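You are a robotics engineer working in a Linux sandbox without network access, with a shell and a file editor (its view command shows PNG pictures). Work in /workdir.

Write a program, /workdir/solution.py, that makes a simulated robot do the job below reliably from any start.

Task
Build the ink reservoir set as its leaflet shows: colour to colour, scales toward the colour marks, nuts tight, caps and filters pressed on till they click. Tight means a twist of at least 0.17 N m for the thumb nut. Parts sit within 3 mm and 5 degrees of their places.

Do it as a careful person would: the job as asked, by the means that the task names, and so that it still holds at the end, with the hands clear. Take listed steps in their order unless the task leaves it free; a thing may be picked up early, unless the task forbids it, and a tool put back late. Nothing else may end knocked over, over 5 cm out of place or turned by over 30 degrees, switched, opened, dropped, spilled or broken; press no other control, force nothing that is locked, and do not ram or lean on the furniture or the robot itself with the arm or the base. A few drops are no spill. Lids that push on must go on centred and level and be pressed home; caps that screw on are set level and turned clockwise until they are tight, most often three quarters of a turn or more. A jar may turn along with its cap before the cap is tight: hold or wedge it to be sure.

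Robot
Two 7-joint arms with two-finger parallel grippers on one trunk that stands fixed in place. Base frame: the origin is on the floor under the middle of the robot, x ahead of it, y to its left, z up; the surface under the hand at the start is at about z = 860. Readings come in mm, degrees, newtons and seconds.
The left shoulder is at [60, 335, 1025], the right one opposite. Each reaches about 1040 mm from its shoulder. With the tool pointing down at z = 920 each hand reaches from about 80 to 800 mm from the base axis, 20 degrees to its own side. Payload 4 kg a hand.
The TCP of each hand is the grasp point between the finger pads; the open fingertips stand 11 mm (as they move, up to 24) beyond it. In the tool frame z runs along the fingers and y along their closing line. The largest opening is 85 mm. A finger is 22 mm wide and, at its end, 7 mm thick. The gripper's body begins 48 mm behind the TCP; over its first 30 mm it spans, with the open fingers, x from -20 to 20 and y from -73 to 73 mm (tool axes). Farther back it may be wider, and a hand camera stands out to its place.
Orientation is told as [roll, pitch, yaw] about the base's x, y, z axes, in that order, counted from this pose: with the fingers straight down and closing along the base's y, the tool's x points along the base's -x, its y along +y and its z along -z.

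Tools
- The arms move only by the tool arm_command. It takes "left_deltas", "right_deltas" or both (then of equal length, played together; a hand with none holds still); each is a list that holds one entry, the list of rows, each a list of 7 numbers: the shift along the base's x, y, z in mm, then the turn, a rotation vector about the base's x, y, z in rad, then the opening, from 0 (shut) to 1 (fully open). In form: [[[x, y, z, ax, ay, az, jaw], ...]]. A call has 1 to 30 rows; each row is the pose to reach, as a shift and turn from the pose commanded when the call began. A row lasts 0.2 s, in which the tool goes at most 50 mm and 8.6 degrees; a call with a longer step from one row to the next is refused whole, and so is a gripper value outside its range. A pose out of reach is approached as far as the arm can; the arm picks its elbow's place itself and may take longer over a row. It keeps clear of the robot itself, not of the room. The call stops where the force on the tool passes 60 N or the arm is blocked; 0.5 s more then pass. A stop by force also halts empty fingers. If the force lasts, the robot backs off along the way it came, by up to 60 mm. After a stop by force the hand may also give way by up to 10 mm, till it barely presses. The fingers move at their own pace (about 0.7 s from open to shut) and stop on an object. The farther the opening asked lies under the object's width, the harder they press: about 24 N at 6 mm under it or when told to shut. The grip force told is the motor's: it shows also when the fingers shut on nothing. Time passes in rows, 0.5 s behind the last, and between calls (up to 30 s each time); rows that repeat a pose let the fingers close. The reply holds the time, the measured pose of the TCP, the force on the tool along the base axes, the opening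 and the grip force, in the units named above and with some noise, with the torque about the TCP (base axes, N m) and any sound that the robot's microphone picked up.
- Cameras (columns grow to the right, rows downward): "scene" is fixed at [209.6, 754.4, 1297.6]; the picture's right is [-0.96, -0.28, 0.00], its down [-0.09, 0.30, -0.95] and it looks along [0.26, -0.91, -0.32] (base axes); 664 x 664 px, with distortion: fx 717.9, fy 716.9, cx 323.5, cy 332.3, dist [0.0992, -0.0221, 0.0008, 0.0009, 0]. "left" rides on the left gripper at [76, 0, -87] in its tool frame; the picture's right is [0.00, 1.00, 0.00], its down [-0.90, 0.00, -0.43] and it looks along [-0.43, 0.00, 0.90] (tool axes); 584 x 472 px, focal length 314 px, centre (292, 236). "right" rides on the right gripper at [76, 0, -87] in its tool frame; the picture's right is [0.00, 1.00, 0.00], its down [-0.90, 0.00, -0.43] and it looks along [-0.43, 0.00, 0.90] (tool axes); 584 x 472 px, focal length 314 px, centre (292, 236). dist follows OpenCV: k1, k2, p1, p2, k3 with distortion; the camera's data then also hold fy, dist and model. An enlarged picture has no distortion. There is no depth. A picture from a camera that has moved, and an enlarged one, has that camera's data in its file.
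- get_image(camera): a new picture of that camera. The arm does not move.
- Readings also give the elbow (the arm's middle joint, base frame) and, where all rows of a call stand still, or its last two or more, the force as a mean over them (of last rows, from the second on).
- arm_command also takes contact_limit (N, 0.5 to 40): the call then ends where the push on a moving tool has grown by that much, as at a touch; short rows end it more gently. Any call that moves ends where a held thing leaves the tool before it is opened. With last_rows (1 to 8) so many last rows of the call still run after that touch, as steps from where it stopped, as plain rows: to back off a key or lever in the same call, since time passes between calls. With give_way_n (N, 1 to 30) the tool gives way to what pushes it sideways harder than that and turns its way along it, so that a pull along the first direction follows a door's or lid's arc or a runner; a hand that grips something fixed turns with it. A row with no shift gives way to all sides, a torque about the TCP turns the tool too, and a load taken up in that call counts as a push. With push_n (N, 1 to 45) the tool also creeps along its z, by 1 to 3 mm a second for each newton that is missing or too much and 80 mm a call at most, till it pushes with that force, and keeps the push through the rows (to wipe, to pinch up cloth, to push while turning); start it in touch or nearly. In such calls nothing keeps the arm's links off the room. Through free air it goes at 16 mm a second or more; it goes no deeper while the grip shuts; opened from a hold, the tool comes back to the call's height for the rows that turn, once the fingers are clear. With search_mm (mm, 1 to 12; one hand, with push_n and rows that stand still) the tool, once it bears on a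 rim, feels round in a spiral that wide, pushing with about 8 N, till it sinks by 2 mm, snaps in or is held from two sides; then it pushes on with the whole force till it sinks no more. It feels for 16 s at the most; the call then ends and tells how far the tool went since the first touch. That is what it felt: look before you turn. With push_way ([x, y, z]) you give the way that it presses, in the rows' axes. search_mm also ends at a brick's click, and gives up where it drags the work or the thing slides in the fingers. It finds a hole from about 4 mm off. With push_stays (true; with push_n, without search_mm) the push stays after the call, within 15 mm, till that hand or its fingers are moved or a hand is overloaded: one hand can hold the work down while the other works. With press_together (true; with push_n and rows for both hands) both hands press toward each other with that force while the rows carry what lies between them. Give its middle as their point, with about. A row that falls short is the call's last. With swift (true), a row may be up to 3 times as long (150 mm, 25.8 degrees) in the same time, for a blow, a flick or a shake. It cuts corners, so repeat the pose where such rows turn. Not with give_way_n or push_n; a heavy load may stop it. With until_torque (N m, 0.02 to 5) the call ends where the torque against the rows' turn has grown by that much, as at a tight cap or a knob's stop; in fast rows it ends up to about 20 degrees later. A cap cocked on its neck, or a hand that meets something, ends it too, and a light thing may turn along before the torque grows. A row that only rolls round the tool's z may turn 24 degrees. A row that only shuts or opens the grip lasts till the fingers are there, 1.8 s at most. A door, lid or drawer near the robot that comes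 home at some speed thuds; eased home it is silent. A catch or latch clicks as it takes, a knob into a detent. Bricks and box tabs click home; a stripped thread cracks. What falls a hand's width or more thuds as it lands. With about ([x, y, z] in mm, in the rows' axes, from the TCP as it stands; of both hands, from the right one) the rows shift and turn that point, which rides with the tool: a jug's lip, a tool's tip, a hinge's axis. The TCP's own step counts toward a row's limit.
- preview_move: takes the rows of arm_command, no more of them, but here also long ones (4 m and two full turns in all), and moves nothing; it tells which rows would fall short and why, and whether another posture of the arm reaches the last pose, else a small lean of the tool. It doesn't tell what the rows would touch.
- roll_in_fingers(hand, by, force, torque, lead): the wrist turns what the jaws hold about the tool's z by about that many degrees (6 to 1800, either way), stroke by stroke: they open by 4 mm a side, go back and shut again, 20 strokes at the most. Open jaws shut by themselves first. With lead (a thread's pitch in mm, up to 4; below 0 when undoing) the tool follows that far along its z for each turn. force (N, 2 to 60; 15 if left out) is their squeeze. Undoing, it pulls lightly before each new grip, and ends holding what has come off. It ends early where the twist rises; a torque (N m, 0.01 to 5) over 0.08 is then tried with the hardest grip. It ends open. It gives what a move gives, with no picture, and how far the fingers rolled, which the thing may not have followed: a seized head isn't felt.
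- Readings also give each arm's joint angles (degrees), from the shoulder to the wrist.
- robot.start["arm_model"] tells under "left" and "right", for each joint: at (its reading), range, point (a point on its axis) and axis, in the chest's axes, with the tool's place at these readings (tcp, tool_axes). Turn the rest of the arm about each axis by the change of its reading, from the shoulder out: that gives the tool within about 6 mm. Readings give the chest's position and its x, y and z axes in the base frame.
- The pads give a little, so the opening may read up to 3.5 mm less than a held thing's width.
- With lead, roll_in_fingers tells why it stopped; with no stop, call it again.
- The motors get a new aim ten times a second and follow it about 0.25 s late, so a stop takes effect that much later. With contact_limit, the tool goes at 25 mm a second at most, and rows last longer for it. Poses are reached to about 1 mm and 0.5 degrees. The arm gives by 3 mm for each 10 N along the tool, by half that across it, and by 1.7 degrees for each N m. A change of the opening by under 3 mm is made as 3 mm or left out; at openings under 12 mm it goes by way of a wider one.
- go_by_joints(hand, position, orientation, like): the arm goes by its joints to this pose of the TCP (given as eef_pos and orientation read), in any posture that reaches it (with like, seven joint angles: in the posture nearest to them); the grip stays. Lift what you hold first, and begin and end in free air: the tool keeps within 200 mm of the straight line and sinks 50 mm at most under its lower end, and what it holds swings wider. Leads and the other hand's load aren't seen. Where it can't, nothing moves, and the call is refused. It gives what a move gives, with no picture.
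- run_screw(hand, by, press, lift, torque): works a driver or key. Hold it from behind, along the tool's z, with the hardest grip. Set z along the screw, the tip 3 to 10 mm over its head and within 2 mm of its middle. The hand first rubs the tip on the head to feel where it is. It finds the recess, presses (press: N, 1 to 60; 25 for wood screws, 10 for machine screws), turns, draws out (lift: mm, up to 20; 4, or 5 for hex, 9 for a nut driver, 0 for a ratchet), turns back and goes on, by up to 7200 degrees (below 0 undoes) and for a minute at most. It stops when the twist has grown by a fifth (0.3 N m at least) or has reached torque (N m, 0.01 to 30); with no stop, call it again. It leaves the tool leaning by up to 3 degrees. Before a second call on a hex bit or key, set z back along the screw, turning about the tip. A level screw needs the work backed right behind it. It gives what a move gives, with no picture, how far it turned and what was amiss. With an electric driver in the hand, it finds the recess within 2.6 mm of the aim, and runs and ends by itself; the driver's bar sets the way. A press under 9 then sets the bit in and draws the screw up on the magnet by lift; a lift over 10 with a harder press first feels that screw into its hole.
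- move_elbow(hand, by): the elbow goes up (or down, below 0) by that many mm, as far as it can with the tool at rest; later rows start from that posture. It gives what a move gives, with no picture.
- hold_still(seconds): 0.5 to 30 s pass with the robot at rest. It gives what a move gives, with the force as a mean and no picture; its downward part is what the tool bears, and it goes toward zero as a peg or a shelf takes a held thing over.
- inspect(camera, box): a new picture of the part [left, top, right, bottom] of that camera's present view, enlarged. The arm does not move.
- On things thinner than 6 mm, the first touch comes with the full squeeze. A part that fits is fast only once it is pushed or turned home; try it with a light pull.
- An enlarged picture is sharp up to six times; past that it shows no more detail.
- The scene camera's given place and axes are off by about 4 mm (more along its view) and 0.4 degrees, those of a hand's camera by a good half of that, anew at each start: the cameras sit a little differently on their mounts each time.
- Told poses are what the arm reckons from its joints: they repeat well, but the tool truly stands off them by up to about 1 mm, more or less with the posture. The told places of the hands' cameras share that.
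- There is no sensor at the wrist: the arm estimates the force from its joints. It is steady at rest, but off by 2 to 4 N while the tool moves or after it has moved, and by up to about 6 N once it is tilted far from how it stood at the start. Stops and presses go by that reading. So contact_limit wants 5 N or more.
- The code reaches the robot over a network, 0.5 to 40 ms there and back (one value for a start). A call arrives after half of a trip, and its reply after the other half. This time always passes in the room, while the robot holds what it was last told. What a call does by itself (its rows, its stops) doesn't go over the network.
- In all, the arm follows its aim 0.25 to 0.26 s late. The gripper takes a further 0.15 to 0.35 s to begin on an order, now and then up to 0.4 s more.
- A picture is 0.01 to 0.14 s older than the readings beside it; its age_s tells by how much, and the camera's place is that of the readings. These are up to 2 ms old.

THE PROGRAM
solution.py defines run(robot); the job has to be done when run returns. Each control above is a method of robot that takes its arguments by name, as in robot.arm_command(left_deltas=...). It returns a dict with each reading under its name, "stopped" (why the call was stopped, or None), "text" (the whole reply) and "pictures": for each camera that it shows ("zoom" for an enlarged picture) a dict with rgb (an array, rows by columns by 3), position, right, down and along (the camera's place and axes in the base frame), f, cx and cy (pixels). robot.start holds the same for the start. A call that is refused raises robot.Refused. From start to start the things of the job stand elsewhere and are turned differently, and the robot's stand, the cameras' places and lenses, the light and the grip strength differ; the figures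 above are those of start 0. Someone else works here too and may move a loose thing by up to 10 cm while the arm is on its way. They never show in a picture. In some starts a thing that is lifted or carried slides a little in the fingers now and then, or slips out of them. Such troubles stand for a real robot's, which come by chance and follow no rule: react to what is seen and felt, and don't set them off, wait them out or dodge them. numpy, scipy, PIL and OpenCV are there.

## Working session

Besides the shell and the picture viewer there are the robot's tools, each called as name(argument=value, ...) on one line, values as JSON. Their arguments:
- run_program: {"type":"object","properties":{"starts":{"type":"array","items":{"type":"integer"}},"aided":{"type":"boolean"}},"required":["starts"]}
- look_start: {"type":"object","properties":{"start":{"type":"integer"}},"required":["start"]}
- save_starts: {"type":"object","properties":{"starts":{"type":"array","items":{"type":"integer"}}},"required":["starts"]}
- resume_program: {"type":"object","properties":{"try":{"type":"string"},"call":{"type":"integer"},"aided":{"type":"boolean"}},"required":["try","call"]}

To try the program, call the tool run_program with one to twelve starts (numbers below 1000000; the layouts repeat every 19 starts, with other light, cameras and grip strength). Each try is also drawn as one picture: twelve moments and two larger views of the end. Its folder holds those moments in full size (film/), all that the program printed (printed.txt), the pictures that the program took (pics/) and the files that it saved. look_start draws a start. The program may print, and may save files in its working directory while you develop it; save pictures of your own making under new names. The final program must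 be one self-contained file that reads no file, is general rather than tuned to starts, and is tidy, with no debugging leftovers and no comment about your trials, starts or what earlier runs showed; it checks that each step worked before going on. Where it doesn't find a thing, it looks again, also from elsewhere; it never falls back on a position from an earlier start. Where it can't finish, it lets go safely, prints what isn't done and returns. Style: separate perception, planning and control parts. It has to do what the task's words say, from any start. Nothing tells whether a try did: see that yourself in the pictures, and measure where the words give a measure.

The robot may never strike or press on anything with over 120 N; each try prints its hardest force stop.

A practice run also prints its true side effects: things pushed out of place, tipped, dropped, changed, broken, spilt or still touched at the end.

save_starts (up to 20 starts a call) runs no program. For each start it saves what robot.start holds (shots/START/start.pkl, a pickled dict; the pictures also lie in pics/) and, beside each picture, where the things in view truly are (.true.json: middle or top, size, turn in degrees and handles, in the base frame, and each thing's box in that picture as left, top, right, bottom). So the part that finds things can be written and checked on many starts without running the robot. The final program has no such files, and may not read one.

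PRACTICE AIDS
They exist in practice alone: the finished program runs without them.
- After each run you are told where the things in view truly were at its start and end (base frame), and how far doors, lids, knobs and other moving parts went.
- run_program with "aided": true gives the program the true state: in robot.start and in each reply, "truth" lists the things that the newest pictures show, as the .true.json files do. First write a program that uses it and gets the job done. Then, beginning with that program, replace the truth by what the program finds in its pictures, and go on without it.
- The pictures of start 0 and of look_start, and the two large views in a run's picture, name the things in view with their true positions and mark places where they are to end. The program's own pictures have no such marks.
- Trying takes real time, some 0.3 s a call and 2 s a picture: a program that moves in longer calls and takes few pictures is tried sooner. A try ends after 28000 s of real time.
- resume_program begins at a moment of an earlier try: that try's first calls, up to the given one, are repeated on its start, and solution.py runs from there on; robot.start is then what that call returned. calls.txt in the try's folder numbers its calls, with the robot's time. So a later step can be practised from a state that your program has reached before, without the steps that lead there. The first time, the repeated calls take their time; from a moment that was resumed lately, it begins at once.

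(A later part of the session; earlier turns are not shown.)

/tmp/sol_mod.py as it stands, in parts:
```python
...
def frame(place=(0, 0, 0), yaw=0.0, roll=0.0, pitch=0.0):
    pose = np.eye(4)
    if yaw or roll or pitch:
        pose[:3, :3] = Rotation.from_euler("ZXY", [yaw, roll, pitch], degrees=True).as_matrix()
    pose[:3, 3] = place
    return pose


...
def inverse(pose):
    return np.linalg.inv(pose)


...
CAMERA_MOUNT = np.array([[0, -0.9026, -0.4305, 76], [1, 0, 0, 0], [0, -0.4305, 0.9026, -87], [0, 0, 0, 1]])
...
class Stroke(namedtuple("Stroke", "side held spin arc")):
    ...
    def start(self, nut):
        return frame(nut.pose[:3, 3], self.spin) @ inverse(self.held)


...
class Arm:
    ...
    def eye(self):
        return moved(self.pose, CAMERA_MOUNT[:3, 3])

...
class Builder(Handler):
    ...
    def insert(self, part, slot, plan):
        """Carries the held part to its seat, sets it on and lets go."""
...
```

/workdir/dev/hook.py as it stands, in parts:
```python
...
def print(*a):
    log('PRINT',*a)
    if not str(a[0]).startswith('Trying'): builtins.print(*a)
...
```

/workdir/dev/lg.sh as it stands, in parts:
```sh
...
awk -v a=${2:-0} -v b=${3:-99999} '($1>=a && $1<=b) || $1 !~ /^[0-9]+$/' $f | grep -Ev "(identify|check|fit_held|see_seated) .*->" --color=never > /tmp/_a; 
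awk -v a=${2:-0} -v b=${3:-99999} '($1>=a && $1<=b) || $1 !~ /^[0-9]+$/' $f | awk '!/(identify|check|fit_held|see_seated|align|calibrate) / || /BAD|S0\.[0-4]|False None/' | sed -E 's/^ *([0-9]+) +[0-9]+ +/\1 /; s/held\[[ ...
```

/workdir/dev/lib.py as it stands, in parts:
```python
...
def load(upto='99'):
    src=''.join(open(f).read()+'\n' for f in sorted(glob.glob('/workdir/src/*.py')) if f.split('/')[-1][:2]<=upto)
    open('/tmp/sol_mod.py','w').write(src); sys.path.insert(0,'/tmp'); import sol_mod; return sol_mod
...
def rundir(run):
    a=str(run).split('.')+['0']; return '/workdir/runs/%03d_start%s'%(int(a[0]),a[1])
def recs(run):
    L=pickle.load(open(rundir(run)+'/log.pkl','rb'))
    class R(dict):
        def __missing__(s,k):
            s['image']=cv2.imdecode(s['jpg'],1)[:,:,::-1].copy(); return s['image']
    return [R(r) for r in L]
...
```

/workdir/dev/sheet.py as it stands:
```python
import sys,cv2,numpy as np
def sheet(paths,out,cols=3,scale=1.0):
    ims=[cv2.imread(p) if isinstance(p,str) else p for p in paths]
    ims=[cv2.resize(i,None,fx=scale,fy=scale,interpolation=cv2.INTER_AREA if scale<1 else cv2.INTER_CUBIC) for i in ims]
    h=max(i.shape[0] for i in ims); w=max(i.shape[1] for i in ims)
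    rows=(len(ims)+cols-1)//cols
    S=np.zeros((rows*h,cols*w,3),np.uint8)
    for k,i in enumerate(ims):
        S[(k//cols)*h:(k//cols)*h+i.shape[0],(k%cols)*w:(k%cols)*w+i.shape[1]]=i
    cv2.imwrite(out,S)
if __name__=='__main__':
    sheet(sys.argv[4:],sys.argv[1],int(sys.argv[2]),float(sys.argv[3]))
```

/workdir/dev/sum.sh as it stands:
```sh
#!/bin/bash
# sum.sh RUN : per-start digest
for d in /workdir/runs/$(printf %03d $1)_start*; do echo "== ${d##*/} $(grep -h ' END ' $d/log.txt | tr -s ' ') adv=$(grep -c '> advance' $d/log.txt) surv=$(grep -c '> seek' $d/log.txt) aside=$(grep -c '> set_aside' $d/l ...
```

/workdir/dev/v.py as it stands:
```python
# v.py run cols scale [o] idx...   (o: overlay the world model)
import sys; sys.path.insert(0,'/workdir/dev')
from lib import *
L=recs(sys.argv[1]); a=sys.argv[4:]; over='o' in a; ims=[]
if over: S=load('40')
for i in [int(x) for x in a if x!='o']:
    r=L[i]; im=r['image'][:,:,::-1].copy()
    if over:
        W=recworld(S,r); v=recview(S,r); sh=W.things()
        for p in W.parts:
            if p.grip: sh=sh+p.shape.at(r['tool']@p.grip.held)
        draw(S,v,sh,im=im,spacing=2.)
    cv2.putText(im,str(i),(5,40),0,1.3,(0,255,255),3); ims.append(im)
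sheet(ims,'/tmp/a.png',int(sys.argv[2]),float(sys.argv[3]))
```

run_program(starts=[21,27,33,22,29,23], aided=true)

```text
start 21: the program ran to its end; ended at 1480 s after 1025 calls; force stops 1, the hardest at 65 N; side effects: none; picture: runs/034_start21/film.png
truly, at the start (base frame, mm): port seal middle [572.0, -237.0, 871.0], turned 176.0 degrees; black reservoir middle [666.0, 85.0, 910.0], turned -96.0 degrees; port seal middle [586.0, -141.0, 871.0], turned 21.0 degrees; blue reservoir middle [556.0, 85.0, 910.0], turned -92.0 degrees; port seal middle [457.0, 38.0, 865.0], turned 70.0 degrees; pink reservoir middle [638.0, 170.0, 910.0], turned 151.0 degrees; port seal middle [562.0, 19.0, 871.0], turned -19.0 degrees; yellow reservoir middle [529.0, 154.0, 910.0], turned -129.0 degrees; strap bar middle [511.0, -100.0, 878.0], turned -90.0 degrees; thumb nut middle [627.0, -347.0, 873.0], turned -90.0 degrees; thumb nut middle [577.0, -386.0, 873.0], turned -90.0 degrees; black filler cap middle [521.0, -382.0, 873.0], turned 92.0 degrees; blue filler cap middle [699.0, -344.0, 873.0], turned 39.0 degrees; pink filler cap middle [590.0, -295.0, 873.0], turned -151.0 degrees; yellow filler cap middle [446.0, -364.0, 867.0], turned 36.0 degrees; black vent filter middle [459.0, -63.0, 870.0], turned -122.0 degrees
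truly, at the end (base frame, mm): black reservoir middle [655.0, -24.0, 915.0], turned -90.0 degrees; blue reservoir middle [655.0, -74.0, 915.0], turned -90.0 degrees; pink reservoir middle [655.0, -124.0, 915.0], turned -90.0 degrees; yellow reservoir middle [655.0, -174.0, 915.0], turned -90.0 degrees; strap bar middle [657.0, -100.0, 947.0], turned -90.0 degrees; thumb nut middle [659.0, 16.0, 958.0], turned -114.0 degrees; thumb nut middle [658.0, -216.0, 958.0], turned -128.0 degrees; black filler cap middle [639.0, -24.0, 950.0], turned 168.0 degrees; blue filler cap middle [639.0, -74.0, 950.0], turned 38.0 degrees; pink filler cap middle [638.0, -124.0, 950.0], turned 180.0 degrees; yellow filler cap middle [638.0, -174.0, 950.0], turned 35.0 degrees; black vent filter middle [675.0, -24.0, 962.0], turned -93.0 degrees; blue vent filter middle [675.0, -74.0, 962.0], turned -20.0 degrees; pink vent filter middle [675.0, -124.0, 962.0], turned -166.0 degrees; yellow vent filter middle [675.0, -174.0, 962.0], turned 70.0 degrees; teal t-shirt middle [608.0, 330.0, 882.0], its own corners (two of the hem, then the upper outer ends) [[557.0, 307.0, 863.0], [612.0, 336.0, 862.0], [640.0, 268.0, 861.0], [564.0, 445.0, 861.0]], the middle of its top edge [653.0, 365.0, 862.0], 22% lying open
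Still holding the pink reservoir: the right arm was stopped in row 3 (right hand): the force on the tool passed its limit at 65 N (the readings are from after the stop); the commanded pose is now the measured one.

start 27: the program ran to its end; ended at 1473 s after 1006 calls; force stops 0; side effects: none; picture: runs/034_start27/film.png
truly, at the start (base frame, mm): port seal middle [402.0, -160.0, 865.0], turned 127.0 degrees; black reservoir middle [616.0, 135.0, 910.0], turned -96.0 degrees; port seal middle [604.0, -291.0, 871.0], turned -4.0 degrees; blue reservoir middle [506.0, 135.0, 910.0], turned -92.0 degrees; port seal middle [528.0, -328.0, 871.0], turned -7.0 degrees; pink reservoir middle [616.0, 215.0, 910.0], turned -88.0 degrees; port seal middle [583.0, -208.0, 871.0], turned -132.0 degrees; yellow reservoir middle [506.0, 215.0, 910.0], turned -84.0 degrees; strap bar middle [461.0, -50.0, 878.0], turned -90.0 degrees; thumb nut middle [684.0, -323.0, 867.0], turned -103.0 degrees; thumb nut middle [695.0, -83.0, 867.0], turned 103.0 degrees; black filler cap middle [541.0, -280.0, 873.0], turned 140.0 degrees; blue filler cap middle [624.0, -332.0, 873.0], turned 136.0 degrees; pink filler cap middle [407.0, -45.0, 867.0], turned -104.0 degrees; yellow filler cap middle [636.0, -285.0, 873.0], turned -90.0 degrees; black vent filter middle [433.0, -263.0, 876.0], turned 49.0 degrees
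truly, at the end (base frame, mm): black reservoir middle [605.0, 26.0, 915.0], turned -90.0 degrees; blue reservoir middle [604.0, -24.0, 915.0], turned -90.0 degrees; pink reservoir middle [605.0, -74.0, 915.0], turned -90.0 degrees; yellow reservoir middle [605.0, -124.0, 915.0], turned -90.0 degrees; strap bar middle [608.0, -49.0, 947.0], turned 90.0 degrees; thumb nut middle [608.0, 66.0, 958.0], turned -139.0 degrees; thumb nut middle [608.0, -166.0, 958.0], turned 26.0 degrees; black filler cap middle [588.0, 26.0, 950.0], turned 139.0 degrees; blue filler cap middle [588.0, -24.0, 950.0], turned -150.0 degrees; pink filler cap middle [588.0, -74.0, 950.0], turned -104.0 degrees; yellow filler cap middle [588.0, -124.0, 950.0], turned -90.0 degrees; black vent filter middle [625.0, 26.0, 962.0], turned -12.0 degrees; blue vent filter middle [624.0, -24.0, 962.0], turned 167.0 degrees; pink vent filter middle [625.0, -74.0, 962.0], turned 43.0 degrees; yellow vent filter middle [625.0, -124.0, 962.0], turned -21.0 degrees; teal t-shirt middle [558.0, 380.0, 882.0], its own corners (two of the hem, then the upper outer ends) [[507.0, 357.0, 863.0], [562.0, 386.0, 862.0], [590.0, 318.0, 861.0], [514.0, 495.0, 861.0]], the middle of its top edge [603.0, 415.0, 862.0], 22% lying open

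start 33: the program ran to its end; ended at 1583 s after 1038 calls; force stops 0; side effects: none; picture: runs/034_start33/film.png
truly, at the start (base frame, mm): port seal middle [411.0, 78.0, 865.0], turned -6.0 degrees; black reservoir middle [616.0, 135.0, 910.0], turned -96.0 degrees; port seal middle [402.0, -147.0, 865.0], turned 134.0 degrees; blue reservoir middle [545.0, 131.0, 910.0], turned 21.0 degrees; port seal middle [541.0, -261.0, 871.0], turned 37.0 degrees; pink reservoir middle [643.0, 214.0, 910.0], turned -177.0 degrees; port seal middle [592.0, -291.0, 871.0], turned 35.0 degrees; yellow reservoir middle [480.0, 218.0, 910.0], turned -56.0 degrees; strap bar middle [461.0, -50.0, 878.0], turned -90.0 degrees; thumb nut middle [653.0, -221.0, 873.0], turned 67.0 degrees; thumb nut middle [402.0, -31.0, 867.0], turned -11.0 degrees; black filler cap middle [440.0, -241.0, 873.0], turned 168.0 degrees; blue filler cap middle [497.0, -174.0, 873.0], turned -28.0 degrees; pink filler cap middle [480.0, -215.0, 873.0], turned -107.0 degrees; yellow filler cap middle [689.0, -156.0, 867.0], turned 42.0 degrees; black vent filter middle [660.0, -284.0, 876.0], turned -81.0 degrees
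truly, at the end (base frame, mm): black reservoir middle [605.0, 24.0, 915.0], turned -90.0 degrees; blue reservoir middle [605.0, -26.0, 915.0], turned -90.0 degrees; pink reservoir middle [605.0, -75.0, 915.0], turned -90.0 degrees; yellow reservoir middle [605.0, -124.0, 915.0], turned -90.0 degrees; strap bar middle [608.0, -49.0, 947.0], turned 90.0 degrees; thumb nut middle [608.0, -166.0, 958.0], turned -77.0 degrees; thumb nut middle [608.0, 66.0, 958.0], turned -36.0 degrees; black filler cap middle [589.0, 24.0, 950.0], turned -13.0 degrees; blue filler cap middle [588.0, -26.0, 950.0], turned -58.0 degrees; pink filler cap middle [588.0, -74.0, 950.0], turned -93.0 degrees; yellow filler cap middle [588.0, -124.0, 950.0], turned 59.0 degrees; black vent filter middle [625.0, 24.0, 962.0], turned -96.0 degrees; blue vent filter middle [625.0, -26.0, 962.0], turned 117.0 degrees; pink vent filter middle [625.0, -75.0, 962.0], turned -128.0 degrees; yellow vent filter middle [625.0, -124.0, 962.0], turned 143.0 degrees; teal t-shirt middle [558.0, 380.0, 882.0], its own corners (two of the hem, then the upper outer ends) [[507.0, 357.0, 863.0], [562.0, 386.0, 862.0], [590.0, 318.0, 861.0], [514.0, 495.0, 861.0]], the middle of its top edge [603.0, 415.0, 862.0], 22% lying open

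start 22: the program ran to its end; ended at 1508 s after 948 calls; force stops 0; side effects: none; picture: runs/034_start22/film.png
truly, at the start (base frame, mm): black reservoir middle [626.0, 131.0, 910.0], turned -75.0 degrees; port seal middle [506.0, 146.0, 871.0], turned -29.0 degrees; blue reservoir middle [516.0, 90.0, 910.0], turned 99.0 degrees; port seal middle [439.0, 202.0, 871.0], turned 7.0 degrees; pink reservoir middle [616.0, 215.0, 910.0], turned -88.0 degrees; yellow reservoir middle [506.0, 215.0, 910.0], turned -84.0 degrees; strap bar middle [461.0, -50.0, 878.0], turned -90.0 degrees; thumb nut middle [533.0, -172.0, 873.0], turned -76.0 degrees; thumb nut middle [401.0, -238.0, 867.0], turned -109.0 degrees; black filler cap middle [703.0, -22.0, 867.0], turned 94.0 degrees; blue filler cap middle [654.0, -218.0, 873.0], turned -62.0 degrees; pink filler cap middle [450.0, -215.0, 873.0], turned 87.0 degrees; yellow filler cap middle [600.0, -290.0, 873.0], turned 57.0 degrees; black vent filter middle [495.0, -11.0, 876.0], turned 27.0 degrees; blue vent filter middle [646.0, -332.0, 876.0], turned -108.0 degrees; pink vent filter middle [445.0, -295.0, 876.0], turned 109.0 degrees
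truly, at the end (base frame, mm): black reservoir middle [604.0, 26.0, 915.0], turned -90.0 degrees; blue reservoir middle [605.0, -25.0, 915.0], turned -90.0 degrees; pink reservoir middle [605.0, -75.0, 915.0], turned -90.0 degrees; yellow reservoir middle [605.0, -124.0, 915.0], turned -90.0 degrees; strap bar middle [607.0, -50.0, 947.0], turned -90.0 degrees; thumb nut middle [608.0, -166.0, 958.0], turned 125.0 degrees; thumb nut middle [608.0, 66.0, 958.0], turned -132.0 degrees; black filler cap middle [588.0, 26.0, 950.0], turned 93.0 degrees; blue filler cap middle [588.0, -25.0, 950.0], turned -47.0 degrees; pink filler cap middle [588.0, -75.0, 950.0], turned 87.0 degrees; yellow filler cap middle [588.0, -124.0, 950.0], turned 59.0 degrees; black vent filter middle [624.0, 26.0, 962.0], turned 56.0 degrees; blue vent filter middle [625.0, -25.0, 962.0], turned -93.0 degrees; pink vent filter middle [625.0, -75.0, 962.0], turned 93.0 degrees; yellow vent filter middle [625.0, -124.0, 962.0], turned 164.0 degrees; teal t-shirt middle [558.0, 380.0, 882.0], its own corners (two of the hem, then the upper outer ends) [[507.0, 357.0, 863.0], [562.0, 386.0, 862.0], [590.0, 318.0, 861.0], [514.0, 495.0, 861.0]], the middle of its top edge [603.0, 415.0, 862.0], 22% lying open

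start 29: the program ran to its end; ended at 2082 s after 1317 calls; force stops 0; side effects: none; picture: runs/034_start29/film.png
truly, at the start (base frame, mm): port seal middle [401.0, -145.0, 865.0], turned -81.0 degrees; black reservoir middle [612.0, 148.0, 910.0], turned 0.0 degrees; port seal middle [657.0, 117.0, 871.0], turned -35.0 degrees; blue reservoir middle [490.0, 142.0, 910.0], turned 113.0 degrees; port seal middle [402.0, 74.0, 865.0], turned -2.0 degrees; pink reservoir middle [616.0, 215.0, 910.0], turned -88.0 degrees; port seal middle [688.0, -132.0, 865.0], turned -61.0 degrees; yellow reservoir middle [506.0, 215.0, 910.0], turned -84.0 degrees; strap bar middle [461.0, -50.0, 878.0], turned -90.0 degrees; thumb nut middle [587.0, -209.0, 873.0], turned 114.0 degrees; thumb nut middle [523.0, -87.0, 873.0], turned 138.0 degrees; black filler cap middle [464.0, -234.0, 873.0], turned -100.0 degrees; blue filler cap middle [647.0, -314.0, 873.0], turned -134.0 degrees; pink filler cap middle [533.0, -197.0, 873.0], turned 145.0 degrees; yellow filler cap middle [477.0, -329.0, 873.0], turned 116.0 degrees; black vent filter middle [403.0, -371.0, 870.0], turned 120.0 degrees
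truly, at the end (base frame, mm): black reservoir middle [603.0, 25.0, 915.0], turned -90.0 degrees; port seal middle [604.0, 26.0, 876.0], turned 54.0 degrees; blue reservoir middle [605.0, -25.0, 915.0], turned -90.0 degrees; pink reservoir middle [604.0, -74.0, 915.0], turned -89.0 degrees; yellow reservoir middle [605.0, -124.0, 915.0], turned -90.0 degrees; strap bar middle [609.0, -50.0, 947.0], turned 90.0 degrees; thumb nut middle [608.0, 66.0, 958.0], turned 15.0 degrees; thumb nut middle [608.0, -166.0, 958.0], turned -9.0 degrees; black filler cap middle [587.0, 25.0, 950.0], turned -99.0 degrees; blue filler cap middle [588.0, -25.0, 950.0], turned -134.0 degrees; pink filler cap middle [588.0, -75.0, 950.0], turned 146.0 degrees; yellow filler cap middle [588.0, -124.0, 950.0], turned 175.0 degrees; black vent filter middle [623.0, 25.0, 962.0], turned -121.0 degrees; blue vent filter middle [625.0, -25.0, 962.0], turned -148.0 degrees; pink vent filter middle [624.0, -74.0, 962.0], turned -157.0 degrees; teal t-shirt middle [558.0, 380.0, 882.0], its own corners (two of the hem, then the upper outer ends) [[507.0, 357.0, 863.0], [562.0, 386.0, 862.0], [590.0, 318.0, 861.0], [514.0, 495.0, 861.0]], the middle of its top edge [603.0, 415.0, 862.0], 22% lying open
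Still holding the port seal: there is no way to carry the port seal.
Still holding the port seal: there is no way to carry the port seal.

start 23: the program ran to its end; ended at 4084 s after 2413 calls; force stops 0; side effects: none; picture: runs/034_start23/film.png
truly, at the start (base frame, mm): port seal middle [688.0, 230.0, 865.0], turned 102.0 degrees; black reservoir middle [591.0, 140.0, 910.0], turned 18.0 degrees; port seal middle [441.0, -320.0, 871.0], turned 11.0 degrees; blue reservoir middle [466.0, 138.0, 910.0], turned -144.0 degrees; port seal middle [689.0, -136.0, 865.0], turned -17.0 degrees; pink reservoir middle [616.0, 215.0, 910.0], turned -88.0 degrees; port seal middle [402.0, -95.0, 865.0], turned -129.0 degrees; yellow reservoir middle [506.0, 215.0, 910.0], turned -84.0 degrees; strap bar middle [461.0, -50.0, 878.0], turned -90.0 degrees; thumb nut middle [528.0, -71.0, 873.0], turned 49.0 degrees; thumb nut middle [606.0, -347.0, 873.0], turned -111.0 degrees; black filler cap middle [548.0, -273.0, 873.0], turned 76.0 degrees; blue filler cap middle [639.0, -207.0, 873.0], turned 47.0 degrees; pink filler cap middle [699.0, -177.0, 867.0], turned -112.0 degrees; yellow filler cap middle [527.0, -187.0, 873.0], turned 83.0 degrees; black vent filter middle [497.0, -264.0, 876.0], turned 77.0 degrees
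truly, at the end (base frame, mm): black reservoir middle [304.0, 39.0, 904.0], turned -90.0 degrees; blue reservoir middle [603.0, -26.0, 915.0], turned -90.0 degrees; pink reservoir middle [603.0, -76.0, 915.0], turned -90.0 degrees; port seal middle [603.0, 21.0, 881.0], turned 151.0 degrees; yellow reservoir middle [603.0, -125.0, 915.0], turned -90.0 degrees; strap bar middle [461.0, -50.0, 878.0], turned -90.0 degrees; thumb nut middle [528.0, -71.0, 873.0], turned 49.0 degrees; thumb nut middle [606.0, -346.0, 873.0], turned -111.0 degrees; black filler cap middle [548.0, -273.0, 873.0], turned 76.0 degrees; blue filler cap middle [639.0, -207.0, 873.0], turned 47.0 degrees; pink filler cap middle [699.0, -177.0, 867.0], turned -112.0 degrees; yellow filler cap middle [527.0, -187.0, 873.0], turned 83.0 degrees; black vent filter middle [497.0, -264.0, 876.0], turned 77.0 degrees; blue vent filter middle [405.0, -151.0, 870.0], turned -18.0 degrees; pink vent filter middle [230.0, -207.0, 869.0], turned -13.0 degrees; yellow vent filter middle [403.0, -347.0, 870.0], turned 82.0 degrees
Still holding the black reservoir: the left arm was stopped in row 12 (left hand): the held thing left the tool; the commanded pose is now the measured one.
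Still holding the black reservoir: the black reservoir has slipped out of the fingers.
Giving up: a reservoir will not go to its place.
Not done: 1 x reservoir.
Not done: 1 x strap bar.
Not done: 2 x thumb nut.
Not done: 4 x filler cap.
Not done: 4 x vent filter.
```

```bash
cd /workdir; dev/sum.sh 34 5; awk '$1>=105 && $1<=185' runs/034_start23/log.txt | grep -v identify | sed -E 's/^ *([0-9]+) +[0-9]+ +/\1 /; s/\.0([],^ ])/\1/g; s/, /,/g' | cut -c1-170
```

```text
== 034_start21 1025 1480 END real 1423 s adv=23 surv=1 aside=1 press=0
      2 STOP stopped in row 5 (right hand): it sank and bears again, or is held from two sides
      1 STOP stopped in row 6 (right hand): the held thing left the tool
      1 STOP stopped in row 3 (right hand): the force on the tool passed its limit at 65 N (the readings are from afte
      1 PRINT Trying again: the right arm was stopped in row 6 (right hand): the held thing left the tool; the command
      1 PRINT Still holding the pink reservoir: the right arm was stopped in row 3 (right hand): the force on the tool
== 034_start22  948 1508 END real 1505 s adv=19 surv=0 aside=1 press=0
      1 STOP stopped in row 5 (right hand): it sank and bears again, or is held from two sides
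== 034_start23 2413 4084 END real 4543 s adv=34 surv=1 aside=1 press=0
     26 PRINT Trying again: the black reservoir does not go on.
      5 STOP stopped in row 5 (left hand): it sank and bears again, or is held from two sides
      1 STOP stopped in row 5 (right hand): it sank and bears again, or is held from two sides
      1 STOP stopped in row 12 (left hand): the held thing left the tool
      1 PRINT Still holding the black reservoir: the left arm was stopped in row 12 (left hand): the held thing left t
== 034_start27 1006 1473 END real 1374 s adv=22 surv=0 aside=1 press=0
      3 STOP stopped in row 1 (right hand): the held thing left the tool
      2 PRINT Trying again: the port seal has shifted in the fingers.
      1 STOP stopped in row 5 (right hand): it sank and bears again, or is held from two sides
== 034_start29 1317 2082 END real 1969 s adv=30 surv=1 aside=10 press=0
      3 PRINT Trying again: there is no way to take the port seal.
      2 PRINT Trying again: the port seal is not on its seat.
      2 PRINT Still holding the port seal: there is no way to carry the port seal.
      1 STOP stopped in row 5 (right hand): it sank and bears again, or is held from two sides
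      1 STOP stopped in row 5 (left hand): it sank and bears again, or is held from two sides
== 034_start33 1038 1583 END real 1514 s adv=19 surv=0 aside=1 press=0
      4 STOP stopped in row 5 (right hand): it sank and bears again, or is held from two sides
106 check port seal -> True [401.3,-96.2,860.1]^0 n3 err[-0.7,-1.2,0] tilt0 #56 
108 check strap bar -> True [460.4,-51.1,874.1]^0 n3 err[-0.6,-1.1,0.1] tilt0 #58 
109 check blue vent filter -> True [403.9,-153,860.1]^0 n3  #59 
110 check pink vent filter -> True [405.6,-46.3,860.1]^0 n3  #60 
114 lower 887.6 10 -> -0.5 at[400.4,-96.5,887.1]^0.3 w27.6 F0.5 T-0.16 
117 fit_held port seal -> S0.63 [0.1,0.5,27.5]^0.1 err[-1.6,-1,-1.4] tilt3 w15.6 #61 
119 fit_held port seal -> S0.73 [0.1,0.4,27.3]^0.1 err[-1.1,-0.8,-0.4] tilt3 w15.6 #62 
121 fit_held port seal -> S0.69 [0.1,1.2,29]^0.1 err[-0.8,1.6,-2.3] tilt3 w15.6 #63 
123 fit_held port seal -> S0.61 [0.1,1.3,29.7]^0.1 err[-0.6,1.2,-3.5] tilt3 BAD w15.6 #64 
125 fit_held port seal -> S0.61 [0.1,1.4,29.6]^0.1 err[-0.7,1.4,-2.8] tilt3 w15.6 #65 
127 fit_held port seal -> S0.63 [0.1,1.3,29.3]^0.1 err[-0.6,1.5,-2.7] tilt2 w15.6 #66 
129 fit_held port seal -> S0.59 [0.1,1,29.6]^0.1 err[-0.6,1.6,-3] tilt3 w15.6 #67 
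130 align port seal black -> [0,-0.3,-0.1]^0  
133 lower 900 10 -> 2.6 at[604.4,22.7,902.6]^0.2 w15.6 F4.4 T0 
138 see_seated port seal -> S0.46 [603,22.9,870.9]^0 err[-1,1.9,-5.1] tilt43 BAD #69 
138 > advance port seal [blue,pink,yellow]
138 plan port seal -> T6.1 left held[-0.7,0,28.4]^10 pick[683,229,888,180,10,0] place[603,-22,899,90,10,0]  (6.4s)
138 plan port seal -> T6.8 right held[3,-0,27.5]^0 pick[691,-138,888,-15,0,0] place[603,-29,898,-90,0,0]  (5.6s)
138 plan port seal -> T5.3 right held[-0,0,27.5]^0 pick[440,-321,894,-180,0,0] place[603,-26,898,-270,0,0]  (4.8s)
145 check port seal -> True [440.5,-321.2,866.1]^0 n2 err[-0.5,-1.2,0] tilt0 #70 
147 check black vent filter -> True [496.7,-264.8,866.1]^0 n2 err[-0.3,-0.8,0] tilt0 #72 
151 lower 893.6 10 -> 0.4 at[440.5,-321.7,894]^0.1 w27.2 F1.8 T-0.05 
154 fit_held port seal -> S0.80 [0.8,0.6,27.5]^0 err[0.1,-1.2,0.9] tilt0 w15.6 #73 
156 fit_held port seal -> S0.81 [0.8,0.4,27]^0 err[0.6,-0.9,1.4] tilt0 w15.6 #74 
158 fit_held port seal -> S0.90 [0.8,0.4,27.8]^0 err[-0.7,-1.4,0.5] tilt0 w15.6 #75 
160 fit_held port seal -> S0.88 [0.8,0.3,28]^0.1 err[-1,-0.8,0.2] tilt1 w15.6 #76 
161 align port seal blue -> [-0,0.6,-0]^0  
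163 lower 898.5 10 -> -1 at[603.4,-25.2,897.5]^0.2 w16.8 F0.4 T0.08 
167 see_seated port seal -> S0.88 [603.1,-26.2,871.1]^0 err[-0.9,-1.2,0] tilt0 #78 
167 > advance port seal [pink,yellow]
167 plan port seal -> T6.6 left held[-0.7,0,28.4]^10 pick[683,229,888,180,10,0] place[603,-72,899,90,10,0]  (6.2s)
167 plan port seal -> T6.6 right held[-0.7,0,28.4]^10 pick[684,-138,888,-180,10,0] place[603,-80,899,-90,10,0]  (6.1s)
173 check port seal -> True [688.3,-137,860.1]^0 n3 err[-0.7,-1,0] tilt0 #79 
175 check pink filler cap -> True [698.7,-178.2,860.1]^0 n3 err[-0.3,-1.2,-0] tilt0 #81 
179 lower 888.2 10 -> 0.1 at[683.7,-137,888.3]^10 w26.4 F1.1 T0.1 
182 fit_held port seal -> S0.75 [-0.8,0.9,28.4]^10 err[-1.2,-1.3,-0.8] tilt4 w15.6 #82 
184 fit_held port seal -> S0.71 [-1,0.7,29.6]^10 err[-1.5,-1,-2.3] tilt4 w15.6 #83 
```

```bash
cd /workdir; python3 dev/v.py 34.23 4 0.55 o 61 64 67 68 69 78 70 76; awk '$1>=300 && $1<=420' runs/034_start23/log.txt | grep -E "lower|push|PRINT|> " | sed -E 's/^ *([0-9]+) +[0-9]+ +/\1 /; s/\.0([],^ ])/\1/g; s/, /,/g' | cut -c1-170 | head -30; grep -h "see_seated" runs/03[0-4]_start*/log.txt | sed -E 's/.*see_seated (.*) -> S([0-9.]+).*/\1 \2 &/' | awk '{bad=/BAD/; k=($1=="port")?"seal":($1=="thumb")?"nut":($1=="strap")?"bar":($2=="reservoir")?"res":$3; for(i=1;i<6;i++) if($i ~ /^[01]\.[0-9]+$/){s=$i;break}; print k,(bad?"BAD":"ok"),int(s*10)/10}' | sort | uniq -c | awk '{printf "%s %s %s:%s; ",$2,$3,$4,$1} END{print ""}'
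```

```text
301 lower 921.5 10 -> -0.5 at[614.9,218.2,921]^9.8 w66.8 F-0.7 T0.01 
304 fit_held pink reservoir -> S0.68 [-6.3,1.1,55.7]^10.5 err[-0.7,-1,-0.5] tilt0 w56 #119 
306 fit_held pink reservoir -> S0.75 [-6.1,0.5,55.7]^10.3 err[-1.3,-0.3,-0.4] tilt0 w56 #120 
308 fit_held pink reservoir -> S0.68 [-6.1,0.9,55.8]^10.3 err[-1.6,-0.4,-0.3] tilt0 w56 #121 
310 fit_held pink reservoir -> S0.71 [-6.2,0.8,56]^10.3 err[-0.9,-0.7,-1] tilt0 w56 #122 
311 align pink reservoir pink -> [0,0,0]^0  
314 lower 923.6 10 -> 3.3 at[603.4,-72,926.9]^10.6 w56 F4 T-0.16 
319 see_seated pink reservoir -> S0.87 [602.4,-75.6,870.5]^0.2 err[-0.7,-0.7,-0.6] tilt0 #124 
319 > advance reservoir [black]
319 plan black reservoir -> T2.5 left held[-6.3,0,55.7]^10 pick[587,138,922,198,10,0] place[602,28,927,90,10,0]  
325 check black reservoir -> True [590.3,139.5,865.5]^0 n3 err[-0.7,-0.5,-0.5] tilt0 #125 (3.6s)
328 lower 921.4 10 -> -0.7 at[586.6,138.2,920.7]^10.1 w68 F-0.5 T-0.02 (3.9s)
331 fit_held black reservoir -> S0.71 [-6.4,0.9,55.7]^9.5 err[-1.3,-1.2,-1.5] tilt0 w56.4 #127 
333 fit_held black reservoir -> S0.74 [-6.1,0.8,56.3]^9.1 err[-1.4,-1,-2.5] tilt0 w56.4 #128 
335 fit_held black reservoir -> S0.61 [-4.7,1.3,57.9]^7.7 err[-0.8,1.1,-4] tilt0 BAD w56.4 #129 
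337 fit_held black reservoir -> S0.62 [-4.7,1.1,57.6]^7.8 err[-0.5,1.7,-3.3] tilt3 BAD w56.4 #130 
339 fit_held black reservoir -> S0.67 [-5.4,1.5,57.7]^8.4 err[-1.1,1,-2.8] tilt2 w56.4 #131 
340 align black reservoir black -> [0,0,0]^0  
345 lower 925.3 10 -> 10.1 at[603.3,27.7,935.4]^8.3 w56.4 F3.7 T0.06 (4.3s)
346 push 10 -> None at[600.7,29.9,932.9]^10.6 w56 F8.1 T0.1 (22.1s)
350 fit_held black reservoir -> S0.67 [-4,1.3,57.6]^7.2 err[-0.1,0.7,-3.4] tilt3 BAD w56 #133 
352 fit_held black reservoir -> S0.70 [-4.2,0.9,57.2]^7.4 err[-0.4,0.6,-3.1] tilt3 w56 #134 
354 fit_held black reservoir -> S0.72 [-4.2,0.6,57.2]^7.3 err[-0.6,0.8,-2.9] tilt2 w56 #135 
356 fit_held black reservoir -> S0.69 [-3.9,0.8,57.5]^7.1 err[-0.6,0.2,-3.2] tilt2 w56 #136 
357 align black reservoir black -> [0,0,0]^0  
362 lower 925 10 -> 10.2 at[603.1,27.4,935.2]^7.5 w56 F1.9 T-0.11 (4.3s)
363 push 10 -> None at[602.7,28.3,933.7]^8.5 w56 F7 T0.23 (22.6s)
367 fit_held black reservoir -> S0.64 [-3.4,0.7,57.4]^6.7 err[-0,0.9,-3.3] tilt1 BAD w56 #138 (3.1s)
369 fit_held black reservoir -> S0.71 [-4,0.3,56.9]^7.2 err[-0.2,0.8,-2] tilt1 w56 #139 
371 fit_held black reservoir -> S0.67 [-3.6,0.9,57.4]^6.8 err[-0.6,0.6,-2.9] tilt2 w56 #140 
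bar ok 0.7:7; bar ok 0.8:10; cap ok 0.6:1; cap ok 0.7:29; cap ok 0.8:36; filter ok 0.7:16; filter ok 0.8:47; filter ok 0.9:2; nut ok 0.6:8; nut ok 0.7:52; nut ok 0.8:38; nut ok 0.9:4; res ok 0.6:3; res ok 0.7:16; res ok 0.8:51; res ok 0.9:1; seal BAD 0.2:4; seal BAD 0.3:7; seal BAD 0.4:5; seal ok 0.7:2; seal ok 0.8:26; seal ok 0.9:82; 
```

View /tmp/a.png

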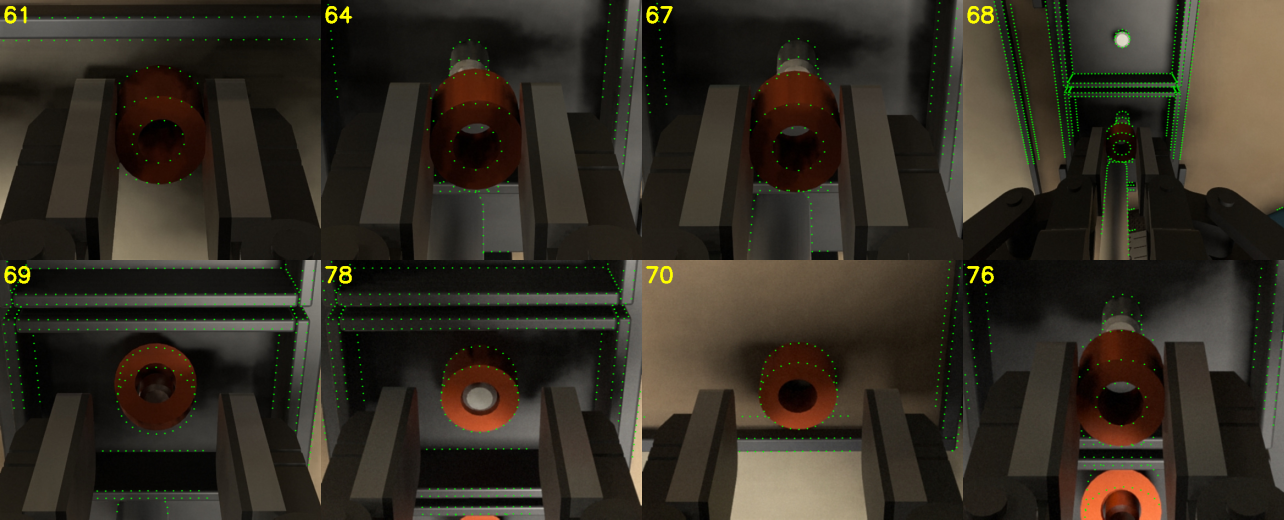

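```bash
cd /workdir; python3 - <<'E'
import sys; sys.path.insert(0,'dev')
from lib import *
S=load('40'); np.set_printoptions(precision=2,suppress=True)
L=recs('34.23')
for i in list(range(60,70))+list(range(127,132)):
    r=L[i]; M=S.inverse(r['tool'])@r['camera']; print(i,r['side'],M[:3,3],S.Rotation.from_matrix(S.CAMERA_MOUNT[:3,:3].T@M[:3,:3]).as_rotvec(degrees=True),r['stack'][-1:] )
for s in (0,1,5,9,16):
    d=pickle.load(open(f'shots/{s}/start.pkl','rb'))
    for side in S.SIDES:
        p=d['pictures'][side]; T=S.frame(d[side+'_eef_pos']); T[:3,:3]=S.Rotation.from_euler('xyz',d[side+'_orientation'],degrees=True).as_matrix(); T=T@S.DOWN
        C=S.frame(p['position']); C[:3,:3]=np.transpose([p[k] for k in('right','down','along')]); M=S.inverse(T)@C
        print(s,side,M[:3,3],S.Rotation.from_matrix(S.CAMERA_MOUNT[:3,:3].T@M[:3,:3]).as_rotvec(degrees=True),p['f'],p['cx'],p['cy'],p['rgb'].shape,[k for k in p if k not in('rgb','position','right','down','along','f','cx','cy')])
E
```

```text
60 left [ 72.69   1.44 -82.87] [ 0.09  0.06 -0.02] ['check']
61 left [ 72.98   1.14 -83.17] [ 0.08  0.02 -0.01] ['advance']
62 left [ 72.69   1.04 -82.97] [ 0.1   0.04 -0.  ] ['advance']
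63 left [ 73.69   1.88 -82.74] [ 0.16  0.02 -0.06] ['advance']
64 left [ 73.95   1.9  -82.78] [0.23 0.05 0.04] ['advance']
65 left [ 74.09   2.   -82.85] [0.16 0.03 0.03] ['advance']
66 left [ 73.95   1.86 -83.1 ] [0.23 0.04 0.01] ['advance']
67 left [ 73.9    1.38 -83.  ] [ 0.25  0.09 -0.04] ['advance']
68 left [ 73.9    1.37 -83.6 ] [ 0.28  0.02 -0.09] ['align']
69 left [ 73.94   1.9  -82.88] [0.15 0.02 0.03] ['advance']
127 left [ 72.41   1.25 -83.37] [0.12 0.02 0.  ] ['advance']
128 left [ 72.73   1.06 -83.01] [ 0.09  0.02 -0.03] ['advance']
129 left [ 74.13   2.01 -82.86] [ 0.22 -0.01 -0.01] ['advance']
130 left [ 74.21   1.67 -83.07] [ 0.16  0.03 -0.03] ['advance']
131 left [ 73.65   1.67 -82.84] [ 0.23  0.05 -0.05] ['advance']
0 left [ 76.3    0.75 -87.  ] [ 0.01 -0.03 -0.08] 314.1 292.0 236.0 (472, 584, 3) ['age_s']
0 right [ 76.3   0.2 -87.2] [-0.04 -0.1  -0.03] 314.1 292.0 236.0 (472, 584, 3) ['age_s']
1 left [ 76.75   0.05 -86.67] [-0.09  0.01 -0.05] 314.1 292.0 236.0 (472, 584, 3) ['age_s']
1 right [ 76.1  -0.4 -87.4] [-0.05 -0.02 -0.06] 314.1 292.0 236.0 (472, 584, 3) ['age_s']
5 left [ 76.5   -0.27 -86.6 ] [ 0.02  0.05 -0.04] 314.1 292.0 236.0 (472, 584, 3) ['age_s']
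5 right [ 75.8   -0.47 -87.2 ] [ 0.01  0.06 -0.02] 314.1 292.0 236.0 (472, 584, 3) ['age_s']
9 left [ 75.75   0.87 -86.57] [ 0.05 -0.05  0.05] 314.1 292.0 236.0 (472, 584, 3) ['age_s']
9 right [ 76.     0.17 -87.4 ] [ 0.04 -0.05  0.08] 314.1 292.0 236.0 (472, 584, 3) ['age_s']
16 left [ 75.25   1.06 -86.73] [-0.05 -0.11  0.08] 314.1 292.0 236.0 (472, 584, 3) ['age_s']
16 right [ 75.8    0.35 -87.5 ] [-0.07 -0.05  0.03] 314.1 292.0 236.0 (472, 584, 3) ['age_s']
```

```bash
cd /workdir; python3 - <<'E'
import sys; sys.path.insert(0,'dev')
from lib import *
S=load('40'); np.set_printoptions(precision=2,suppress=True)
for run in ('34.23','34.22','34.27','34.33','33.28'):
    L=recs(run)
    for side in S.SIDES:
        R=[r for r in L[14:] if r['side']==side]
        M=np.array([(S.inverse(r['tool'])@r['camera'])[:3,3] for r in R])
        A=np.concatenate([np.c_[np.eye(3),r['tool'][:3,:3].T] for r in R]); x=np.linalg.lstsq(A,M.ravel(),rcond=None)[0]
        res=(M.ravel()-A@x).reshape(-1,3)
        print(run,side,len(R),'sd',M.std(0),'m',x[:3],'d',x[3:],'res',res.std(0),np.abs(res).max(0))
E
```

```text
34.23 left 555 sd [0.44 0.78 0.21] m [ 73.63   0.91 -83.04] d [-0.79 -0.37 -0.14] res [0.18 0.17 0.2 ] [0.63 0.58 1.26]
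34.23 right 164 sd [0.3  0.27 0.23] m [ 76.24   1.95 -89.53] d [-0.37 -0.35  0.1 ] res [0.15 0.17 0.22] [0.52 0.52 1.3 ]
34.22 left 77 sd [0.46 0.61 0.19] m [ 75.21   0.42 -88.55] d [ 0.69  0.37 -0.3 ] res [0.2  0.18 0.19] [0.49 0.52 0.89]
34.22 right 147 sd [0.37 0.38 0.17] m [ 73.87   1.46 -85.45] d [0.24 0.38 0.68] res [0.14 0.18 0.17] [0.46 0.65 0.71]
34.27 left 51 sd [0.68 0.59 0.2 ] m [ 76.11  -1.51 -90.67] d [-0.47  1.02  0.  ] res [0.14 0.18 0.17] [0.31 0.37 0.46]
34.27 right 181 sd [0.44 0.4  0.2 ] m [ 72.71  -1.07 -82.65] d [-0.48  0.32  0.5 ] res [0.16 0.16 0.2 ] [0.73 0.55 0.99]
34.33 left 91 sd [0.69 0.73 0.19] m [ 76.32   0.88 -87.4 ] d [ 0.61  0.8  -0.09] res [0.18 0.16 0.2 ] [0.53 0.47 0.61]
34.33 right 200 sd [0.35 0.42 0.19] m [ 76.16  -0.61 -87.58] d [0.13 0.49 0.68] res [0.17 0.16 0.2 ] [0.45 0.74 0.62]
33.28 left 106 sd [0.68 0.65 0.23] m [ 75.45  -0.75 -87.08] d [-0.55 -0.79 -0.26] res [0.18 0.16 0.17] [0.44 0.38 0.59]
33.28 right 162 sd [0.36 0.43 0.23] m [ 74.16  -1.   -86.65] d [-0.09 -0.5   0.46] res [0.17 0.19 0.22] [0.78 0.69 1.25]
```

```bash
cd /workdir; python3 - <<'E'
import sys; sys.path.insert(0,'dev')
from lib import *
S=load('40'); np.set_printoptions(precision=2,suppress=True)
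for run in ('34.23','34.22','34.27','34.33','33.28'):
    L=recs(run); sn=pickle.loads(list(pickle.load(open(rundir(run)+'/snaps.pkl','rb')).values())[0])
    for side in S.SIDES:
        mount=sn['arms'][side][1]
        R=[r for r in L[14:] if r['side']==side]
        Ms=[S.inverse(r['tool'])@r['camera']@S.inverse(mount) for r in R]; M=np.array([m[:3,3] for m in Ms])
        A=np.concatenate([np.c_[np.eye(3),r['tool'][:3,:3].T] for r in R]); x=np.linalg.lstsq(A,M.ravel(),rcond=None)[0]
        rot=np.array([S.Rotation.from_matrix(m[:3,:3]@S.CAMERA_MOUNT[:3,:3].T).as_rotvec(degrees=True) for m in Ms])
        print(run,side,'m',x[:3],'d',x[3:],'rot',rot.mean(0),rot.std(0),'bias',sn['arms'][side][2])
E
```

```text
34.23 left m [ 75.69   0.01 -86.87] d [-0.79 -0.37 -0.14] rot [ 0.    0.01 -0.02] [0.06 0.06 0.03] bias [0. 0. 0.]
34.23 right m [ 75.67   0.07 -87.33] d [-0.37 -0.36  0.1 ] rot [ 0.05 -0.02 -0.02] [0.04 0.05 0.03] bias [-0.24 -0.82  0.  ]
34.22 left m [ 75.76   0.08 -87.07] d [ 0.69  0.37 -0.3 ] rot [-0.01  0.01  0.01] [0.05 0.03 0.03] bias [0. 0. 0.]
34.22 right m [ 75.68   0.02 -86.66] d [0.24 0.37 0.69] rot [0.02 0.02 0.  ] [0.04 0.04 0.04] bias [ 0.7   0.38 -0.  ]
34.27 left m [ 75.7    0.06 -86.66] d [-0.47  1.02 -0.  ] rot [-0.03  0.02  0.08] [0.05 0.04 0.03] bias [0. 0. 0.]
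34.27 right m [ 75.69  -0.05 -87.  ] d [-0.47  0.32  0.49] rot [-0.    0.02  0.08] [0.05 0.04 0.03] bias [-1.12  0.5  -0.  ]
34.33 left m [ 75.68  -0.05 -86.82] d [ 0.61  0.8  -0.09] rot [-0.01  0.04 -0.03] [0.07 0.06 0.03] bias [0. 0. 0.]
34.33 right m [ 75.71   0.   -86.77] d [0.13 0.49 0.68] rot [ 0.01  0.03 -0.02] [0.06 0.06 0.03] bias [ 0.42 -0.64  0.  ]
33.28 left m [ 75.7    0.02 -86.96] d [-0.55 -0.79 -0.26] rot [-0.    0.03 -0.03] [0.05 0.07 0.03] bias [0. 0. 0.]
33.28 right m [ 75.71   0.02 -87.  ] d [-0.09 -0.5   0.46] rot [-0.01  0.01 -0.04] [0.07 0.06 0.03] bias [-1.64  0.04 -0.  ]
```

```bash
cd /workdir; n=$(grep -m1 "left the tool" runs/034_start21/log.txt | awk '{print $1}'); awk -v a=$((n-14)) -v b=$((n+45)) '$1>=a && $1<=b' runs/034_start21/log.txt | sed -E 's/^ *([0-9]+) +[0-9]+ +/\1 /; s/\.0([],^ ])/\1/g; s/, /,/g' | cut -c1-170;  python3 - <<E
import pickle,numpy as np
J=pickle.load(open(f'runs/034_start21/joints.pkl','rb'))
for j in J:
    if $n-4<j[0]<$n+8: print(j[0],j[3],j[4])
E
```

```text
377 check pink reservoir -> True [353.1,-8.5,859.3]^0 n2 err[0,1.5,-0.8] tilt0 #149 (5.2s)
382 lower 915.5 10 -> -1 at[352.8,-9,914.5]^0.2 w66.7 F2.2 T-0.02 
385 fit_held pink reservoir -> S0.75 [-0.2,0.5,56.2]^1.5 err[-0.4,2.2,-1.8] tilt0 w56.4 #151 
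387 fit_held pink reservoir -> S0.78 [-0.3,0.5,55.8]^1.4 err[0,1.9,-0.8] tilt0 w56.4 #152 
388 STOP stopped in row 6 (right hand): the held thing left the tool
388 PRINT Trying again: the right arm was stopped in row 6 (right hand): the held thing left the tool; the commanded pose is now the measured one.
388 > put_down pink reservoir
390 STOP stopped in row 3 (right hand): the force on the tool passed its limit at 65 N (the readings are from after the stop)
390 PRINT Still holding the pink reservoir: the right arm was stopped in row 3 (right hand): the force on the tool passed its limit at 65 N (the readings are from after t
390 > advance reservoir [pink]
390 > seek pink reservoir
397 identify [396.2,-10.5,905.7] -> None pink reservoir [387.1,-12.6,859.3]^0 err[1.1,1.4,-0.8] tilt0 #154 (3.0s)
397 plan pink reservoir -> T1.6 right held[-6.3,0,55.7]^10 pick[387,-9,915,-267,10,0] place[655,-120,927,-270,10,0]  
403 check pink reservoir -> True [386.3,-13.1,859.3]^0 n2 err[0.2,0.9,-0.8] tilt0 #155 (3.3s)
407 lower 915.2 10 -> 0.4 at[385.8,-9.6,915.6]^10.3 w67.2 F1.1 T0.08 
410 fit_held pink reservoir -> S0.67 [-6.4,0.4,55.7]^10.1 err[-0.4,0.9,-0.4] tilt0 w55.9 #157 
412 fit_held pink reservoir -> S0.75 [-6.8,0.2,56]^10.3 err[-0.2,1,-0.5] tilt0 w55.9 #158 
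414 fit_held pink reservoir -> S0.70 [-6.9,0,56.1]^10.4 err[-0.2,0.8,-0.6] tilt0 w55.9 #159 
416 fit_held pink reservoir -> S0.70 [-6.3,0.1,56.5]^9.9 err[0.2,0.9,-0.6] tilt0 w55.9 #160 
417 align pink reservoir pink -> [0,0,0]^0  
421 lower 923.9 10 -> 2.9 at[655.1,-120,926.8]^9.8 w55.9 F3.4 T-0.03 
426 see_seated pink reservoir -> S0.84 [655.2,-122.6,870]^0.2 err[0.1,1.2,-1.1] tilt0 #162 
426 > advance strap bar [0]
426 plan strap bar -> T3 right held[0,0,26.8]^0 pick[511,-99,901,-90,0,0] place[659,-99,969,-90,0,0]  
433 check strap bar -> True [511.4,-99.3,873.7]^0 n3 err[0.4,0.7,-0.3] tilt0 #163 
386 [354.0, -9.6, 955.3] [-0.2, -0.1, 88.0]
388 [482.6, -58.2, 993.7] [0.0, -0.1, 89.0]
389 [359.0, -10.8, 966.1] [-1.0, -1.4, 89.7]
390 [360.7, -10.4, 965.4] [-1.4, -1.7, 89.9]
391 [360.3, -10.7, 1005.3] [-1.4, -1.9, 89.9]
392 [358.7, -10.7, 1021.2] [-0.9, -5.6, -141.7]
393 [356.1, -12.2, 1040.9] [0.2, -10.1, 15.0]
394 [356.0, -12.2, 1040.8] [0.2, -10.1, 15.0]
395 [356.1, -12.2, 1040.8] [0.2, -10.1, 15.0]
```

```bash
cd /workdir; n=$(grep -m1 "left the tool" runs/034_start27/log.txt | awk '{print $1}'); awk -v a=$((n-14)) -v b=$((n+75)) '$1>=a && $1<=b' runs/034_start27/log.txt | grep -v "check\|identify\| plan " | sed -E 's/^ *([0-9]+) +[0-9]+ +/\1 /; s/\.0([],^ ])/\1/g; s/, /,/g' | cut -c1-150
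```

```text
139 lower 893.4 10 -> 0.6 at[603.3,-288.8,894]^0.1 w26.8 F1.4 T0.33 
141 STOP stopped in row 1 (right hand): the held thing left the tool
142 fit_held port seal -> S0.77 [0.9,0.7,27.5]^0 err[-1.8,0.3,1] tilt0 w17.6 #66 
144 fit_held port seal -> S0.80 [0.9,1,29.1]^0 err[-1.8,1.1,1.3] tilt1 w14.4 #67 
144 PRINT Trying again: the port seal has shifted in the fingers.
144 > put_down port seal
148 fit_held port seal -> S0.72 [0.9,0.7,29.3]^0 err[-0.8,1.2,0.8] tilt1 w14.4 #68 
150 fit_held port seal -> S0.68 [0.9,0.7,29.3]^0 err[-1.8,2,0.4] tilt1 w14.4 #69 
154 lower 888.7 6 -> 1.5 at[354.4,40.6,890.2]^0.3 w14.4 F2.7 T0.26 
158 > advance port seal [blue,pink,yellow]
171 lower 893.4 10 -> 0.1 at[581.4,-206,893.5]^0.3 w26 F0.6 T0.11 
174 fit_held port seal -> S0.71 [0.4,0.7,27.5]^0 err[-1.3,1.3,0.3] tilt0 w14.4 #74 
176 fit_held port seal -> S0.77 [0.4,0.9,27.8]^0 err[-1.4,1.5,-0.2] tilt0 w14.4 #75 
178 fit_held port seal -> S0.76 [0.4,0.9,27.5]^0 err[-1.7,0.7,0.1] tilt1 w14.4 #76 
180 fit_held port seal -> S0.81 [0.4,0.7,27.5]^0 err[-1.2,1,0.1] tilt1 w14.4 #77 
181 align port seal blue -> [-0.6,0.6,0]^0  
184 lower 897.9 10 -> 0.7 at[602.8,-22.9,898.6]^0.2 w17.2 F0.4 T0.22 (3.7s)
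188 see_seated port seal -> S0.89 [602,-23,871.1]^0 err[-1,1,0] tilt0 #79 
188 > advance port seal [pink,yellow]
200 lower 893.4 10 -> -0.4 at[526,-327,893]^0.4 w26.4 F0.5 T0.25 
203 fit_held port seal -> S0.60 [-0.2,0.7,27.5]^0 err[-1.3,1.1,0] tilt0 w15.2 #83 
205 fit_held port seal -> S0.86 [-0.2,1,27.9]^0 err[-1.6,1.1,-0.2] tilt0 w15.2 #84 
207 fit_held port seal -> S0.81 [-0.2,0.8,28.1]^0 err[-1.8,0.9,0.1] tilt0 w15.2 #85 
209 fit_held port seal -> S0.86 [-0.2,0.9,27.5]^0 err[-1,0.9,0.6] tilt1 w15.2 #86 
210 align port seal pink -> [0.4,0.4,-0]^0  
215 lower 897.9 10 -> 0.6 at[603.4,-73.5,898.5]^0.1 w18 F0.1 T0.17 
```

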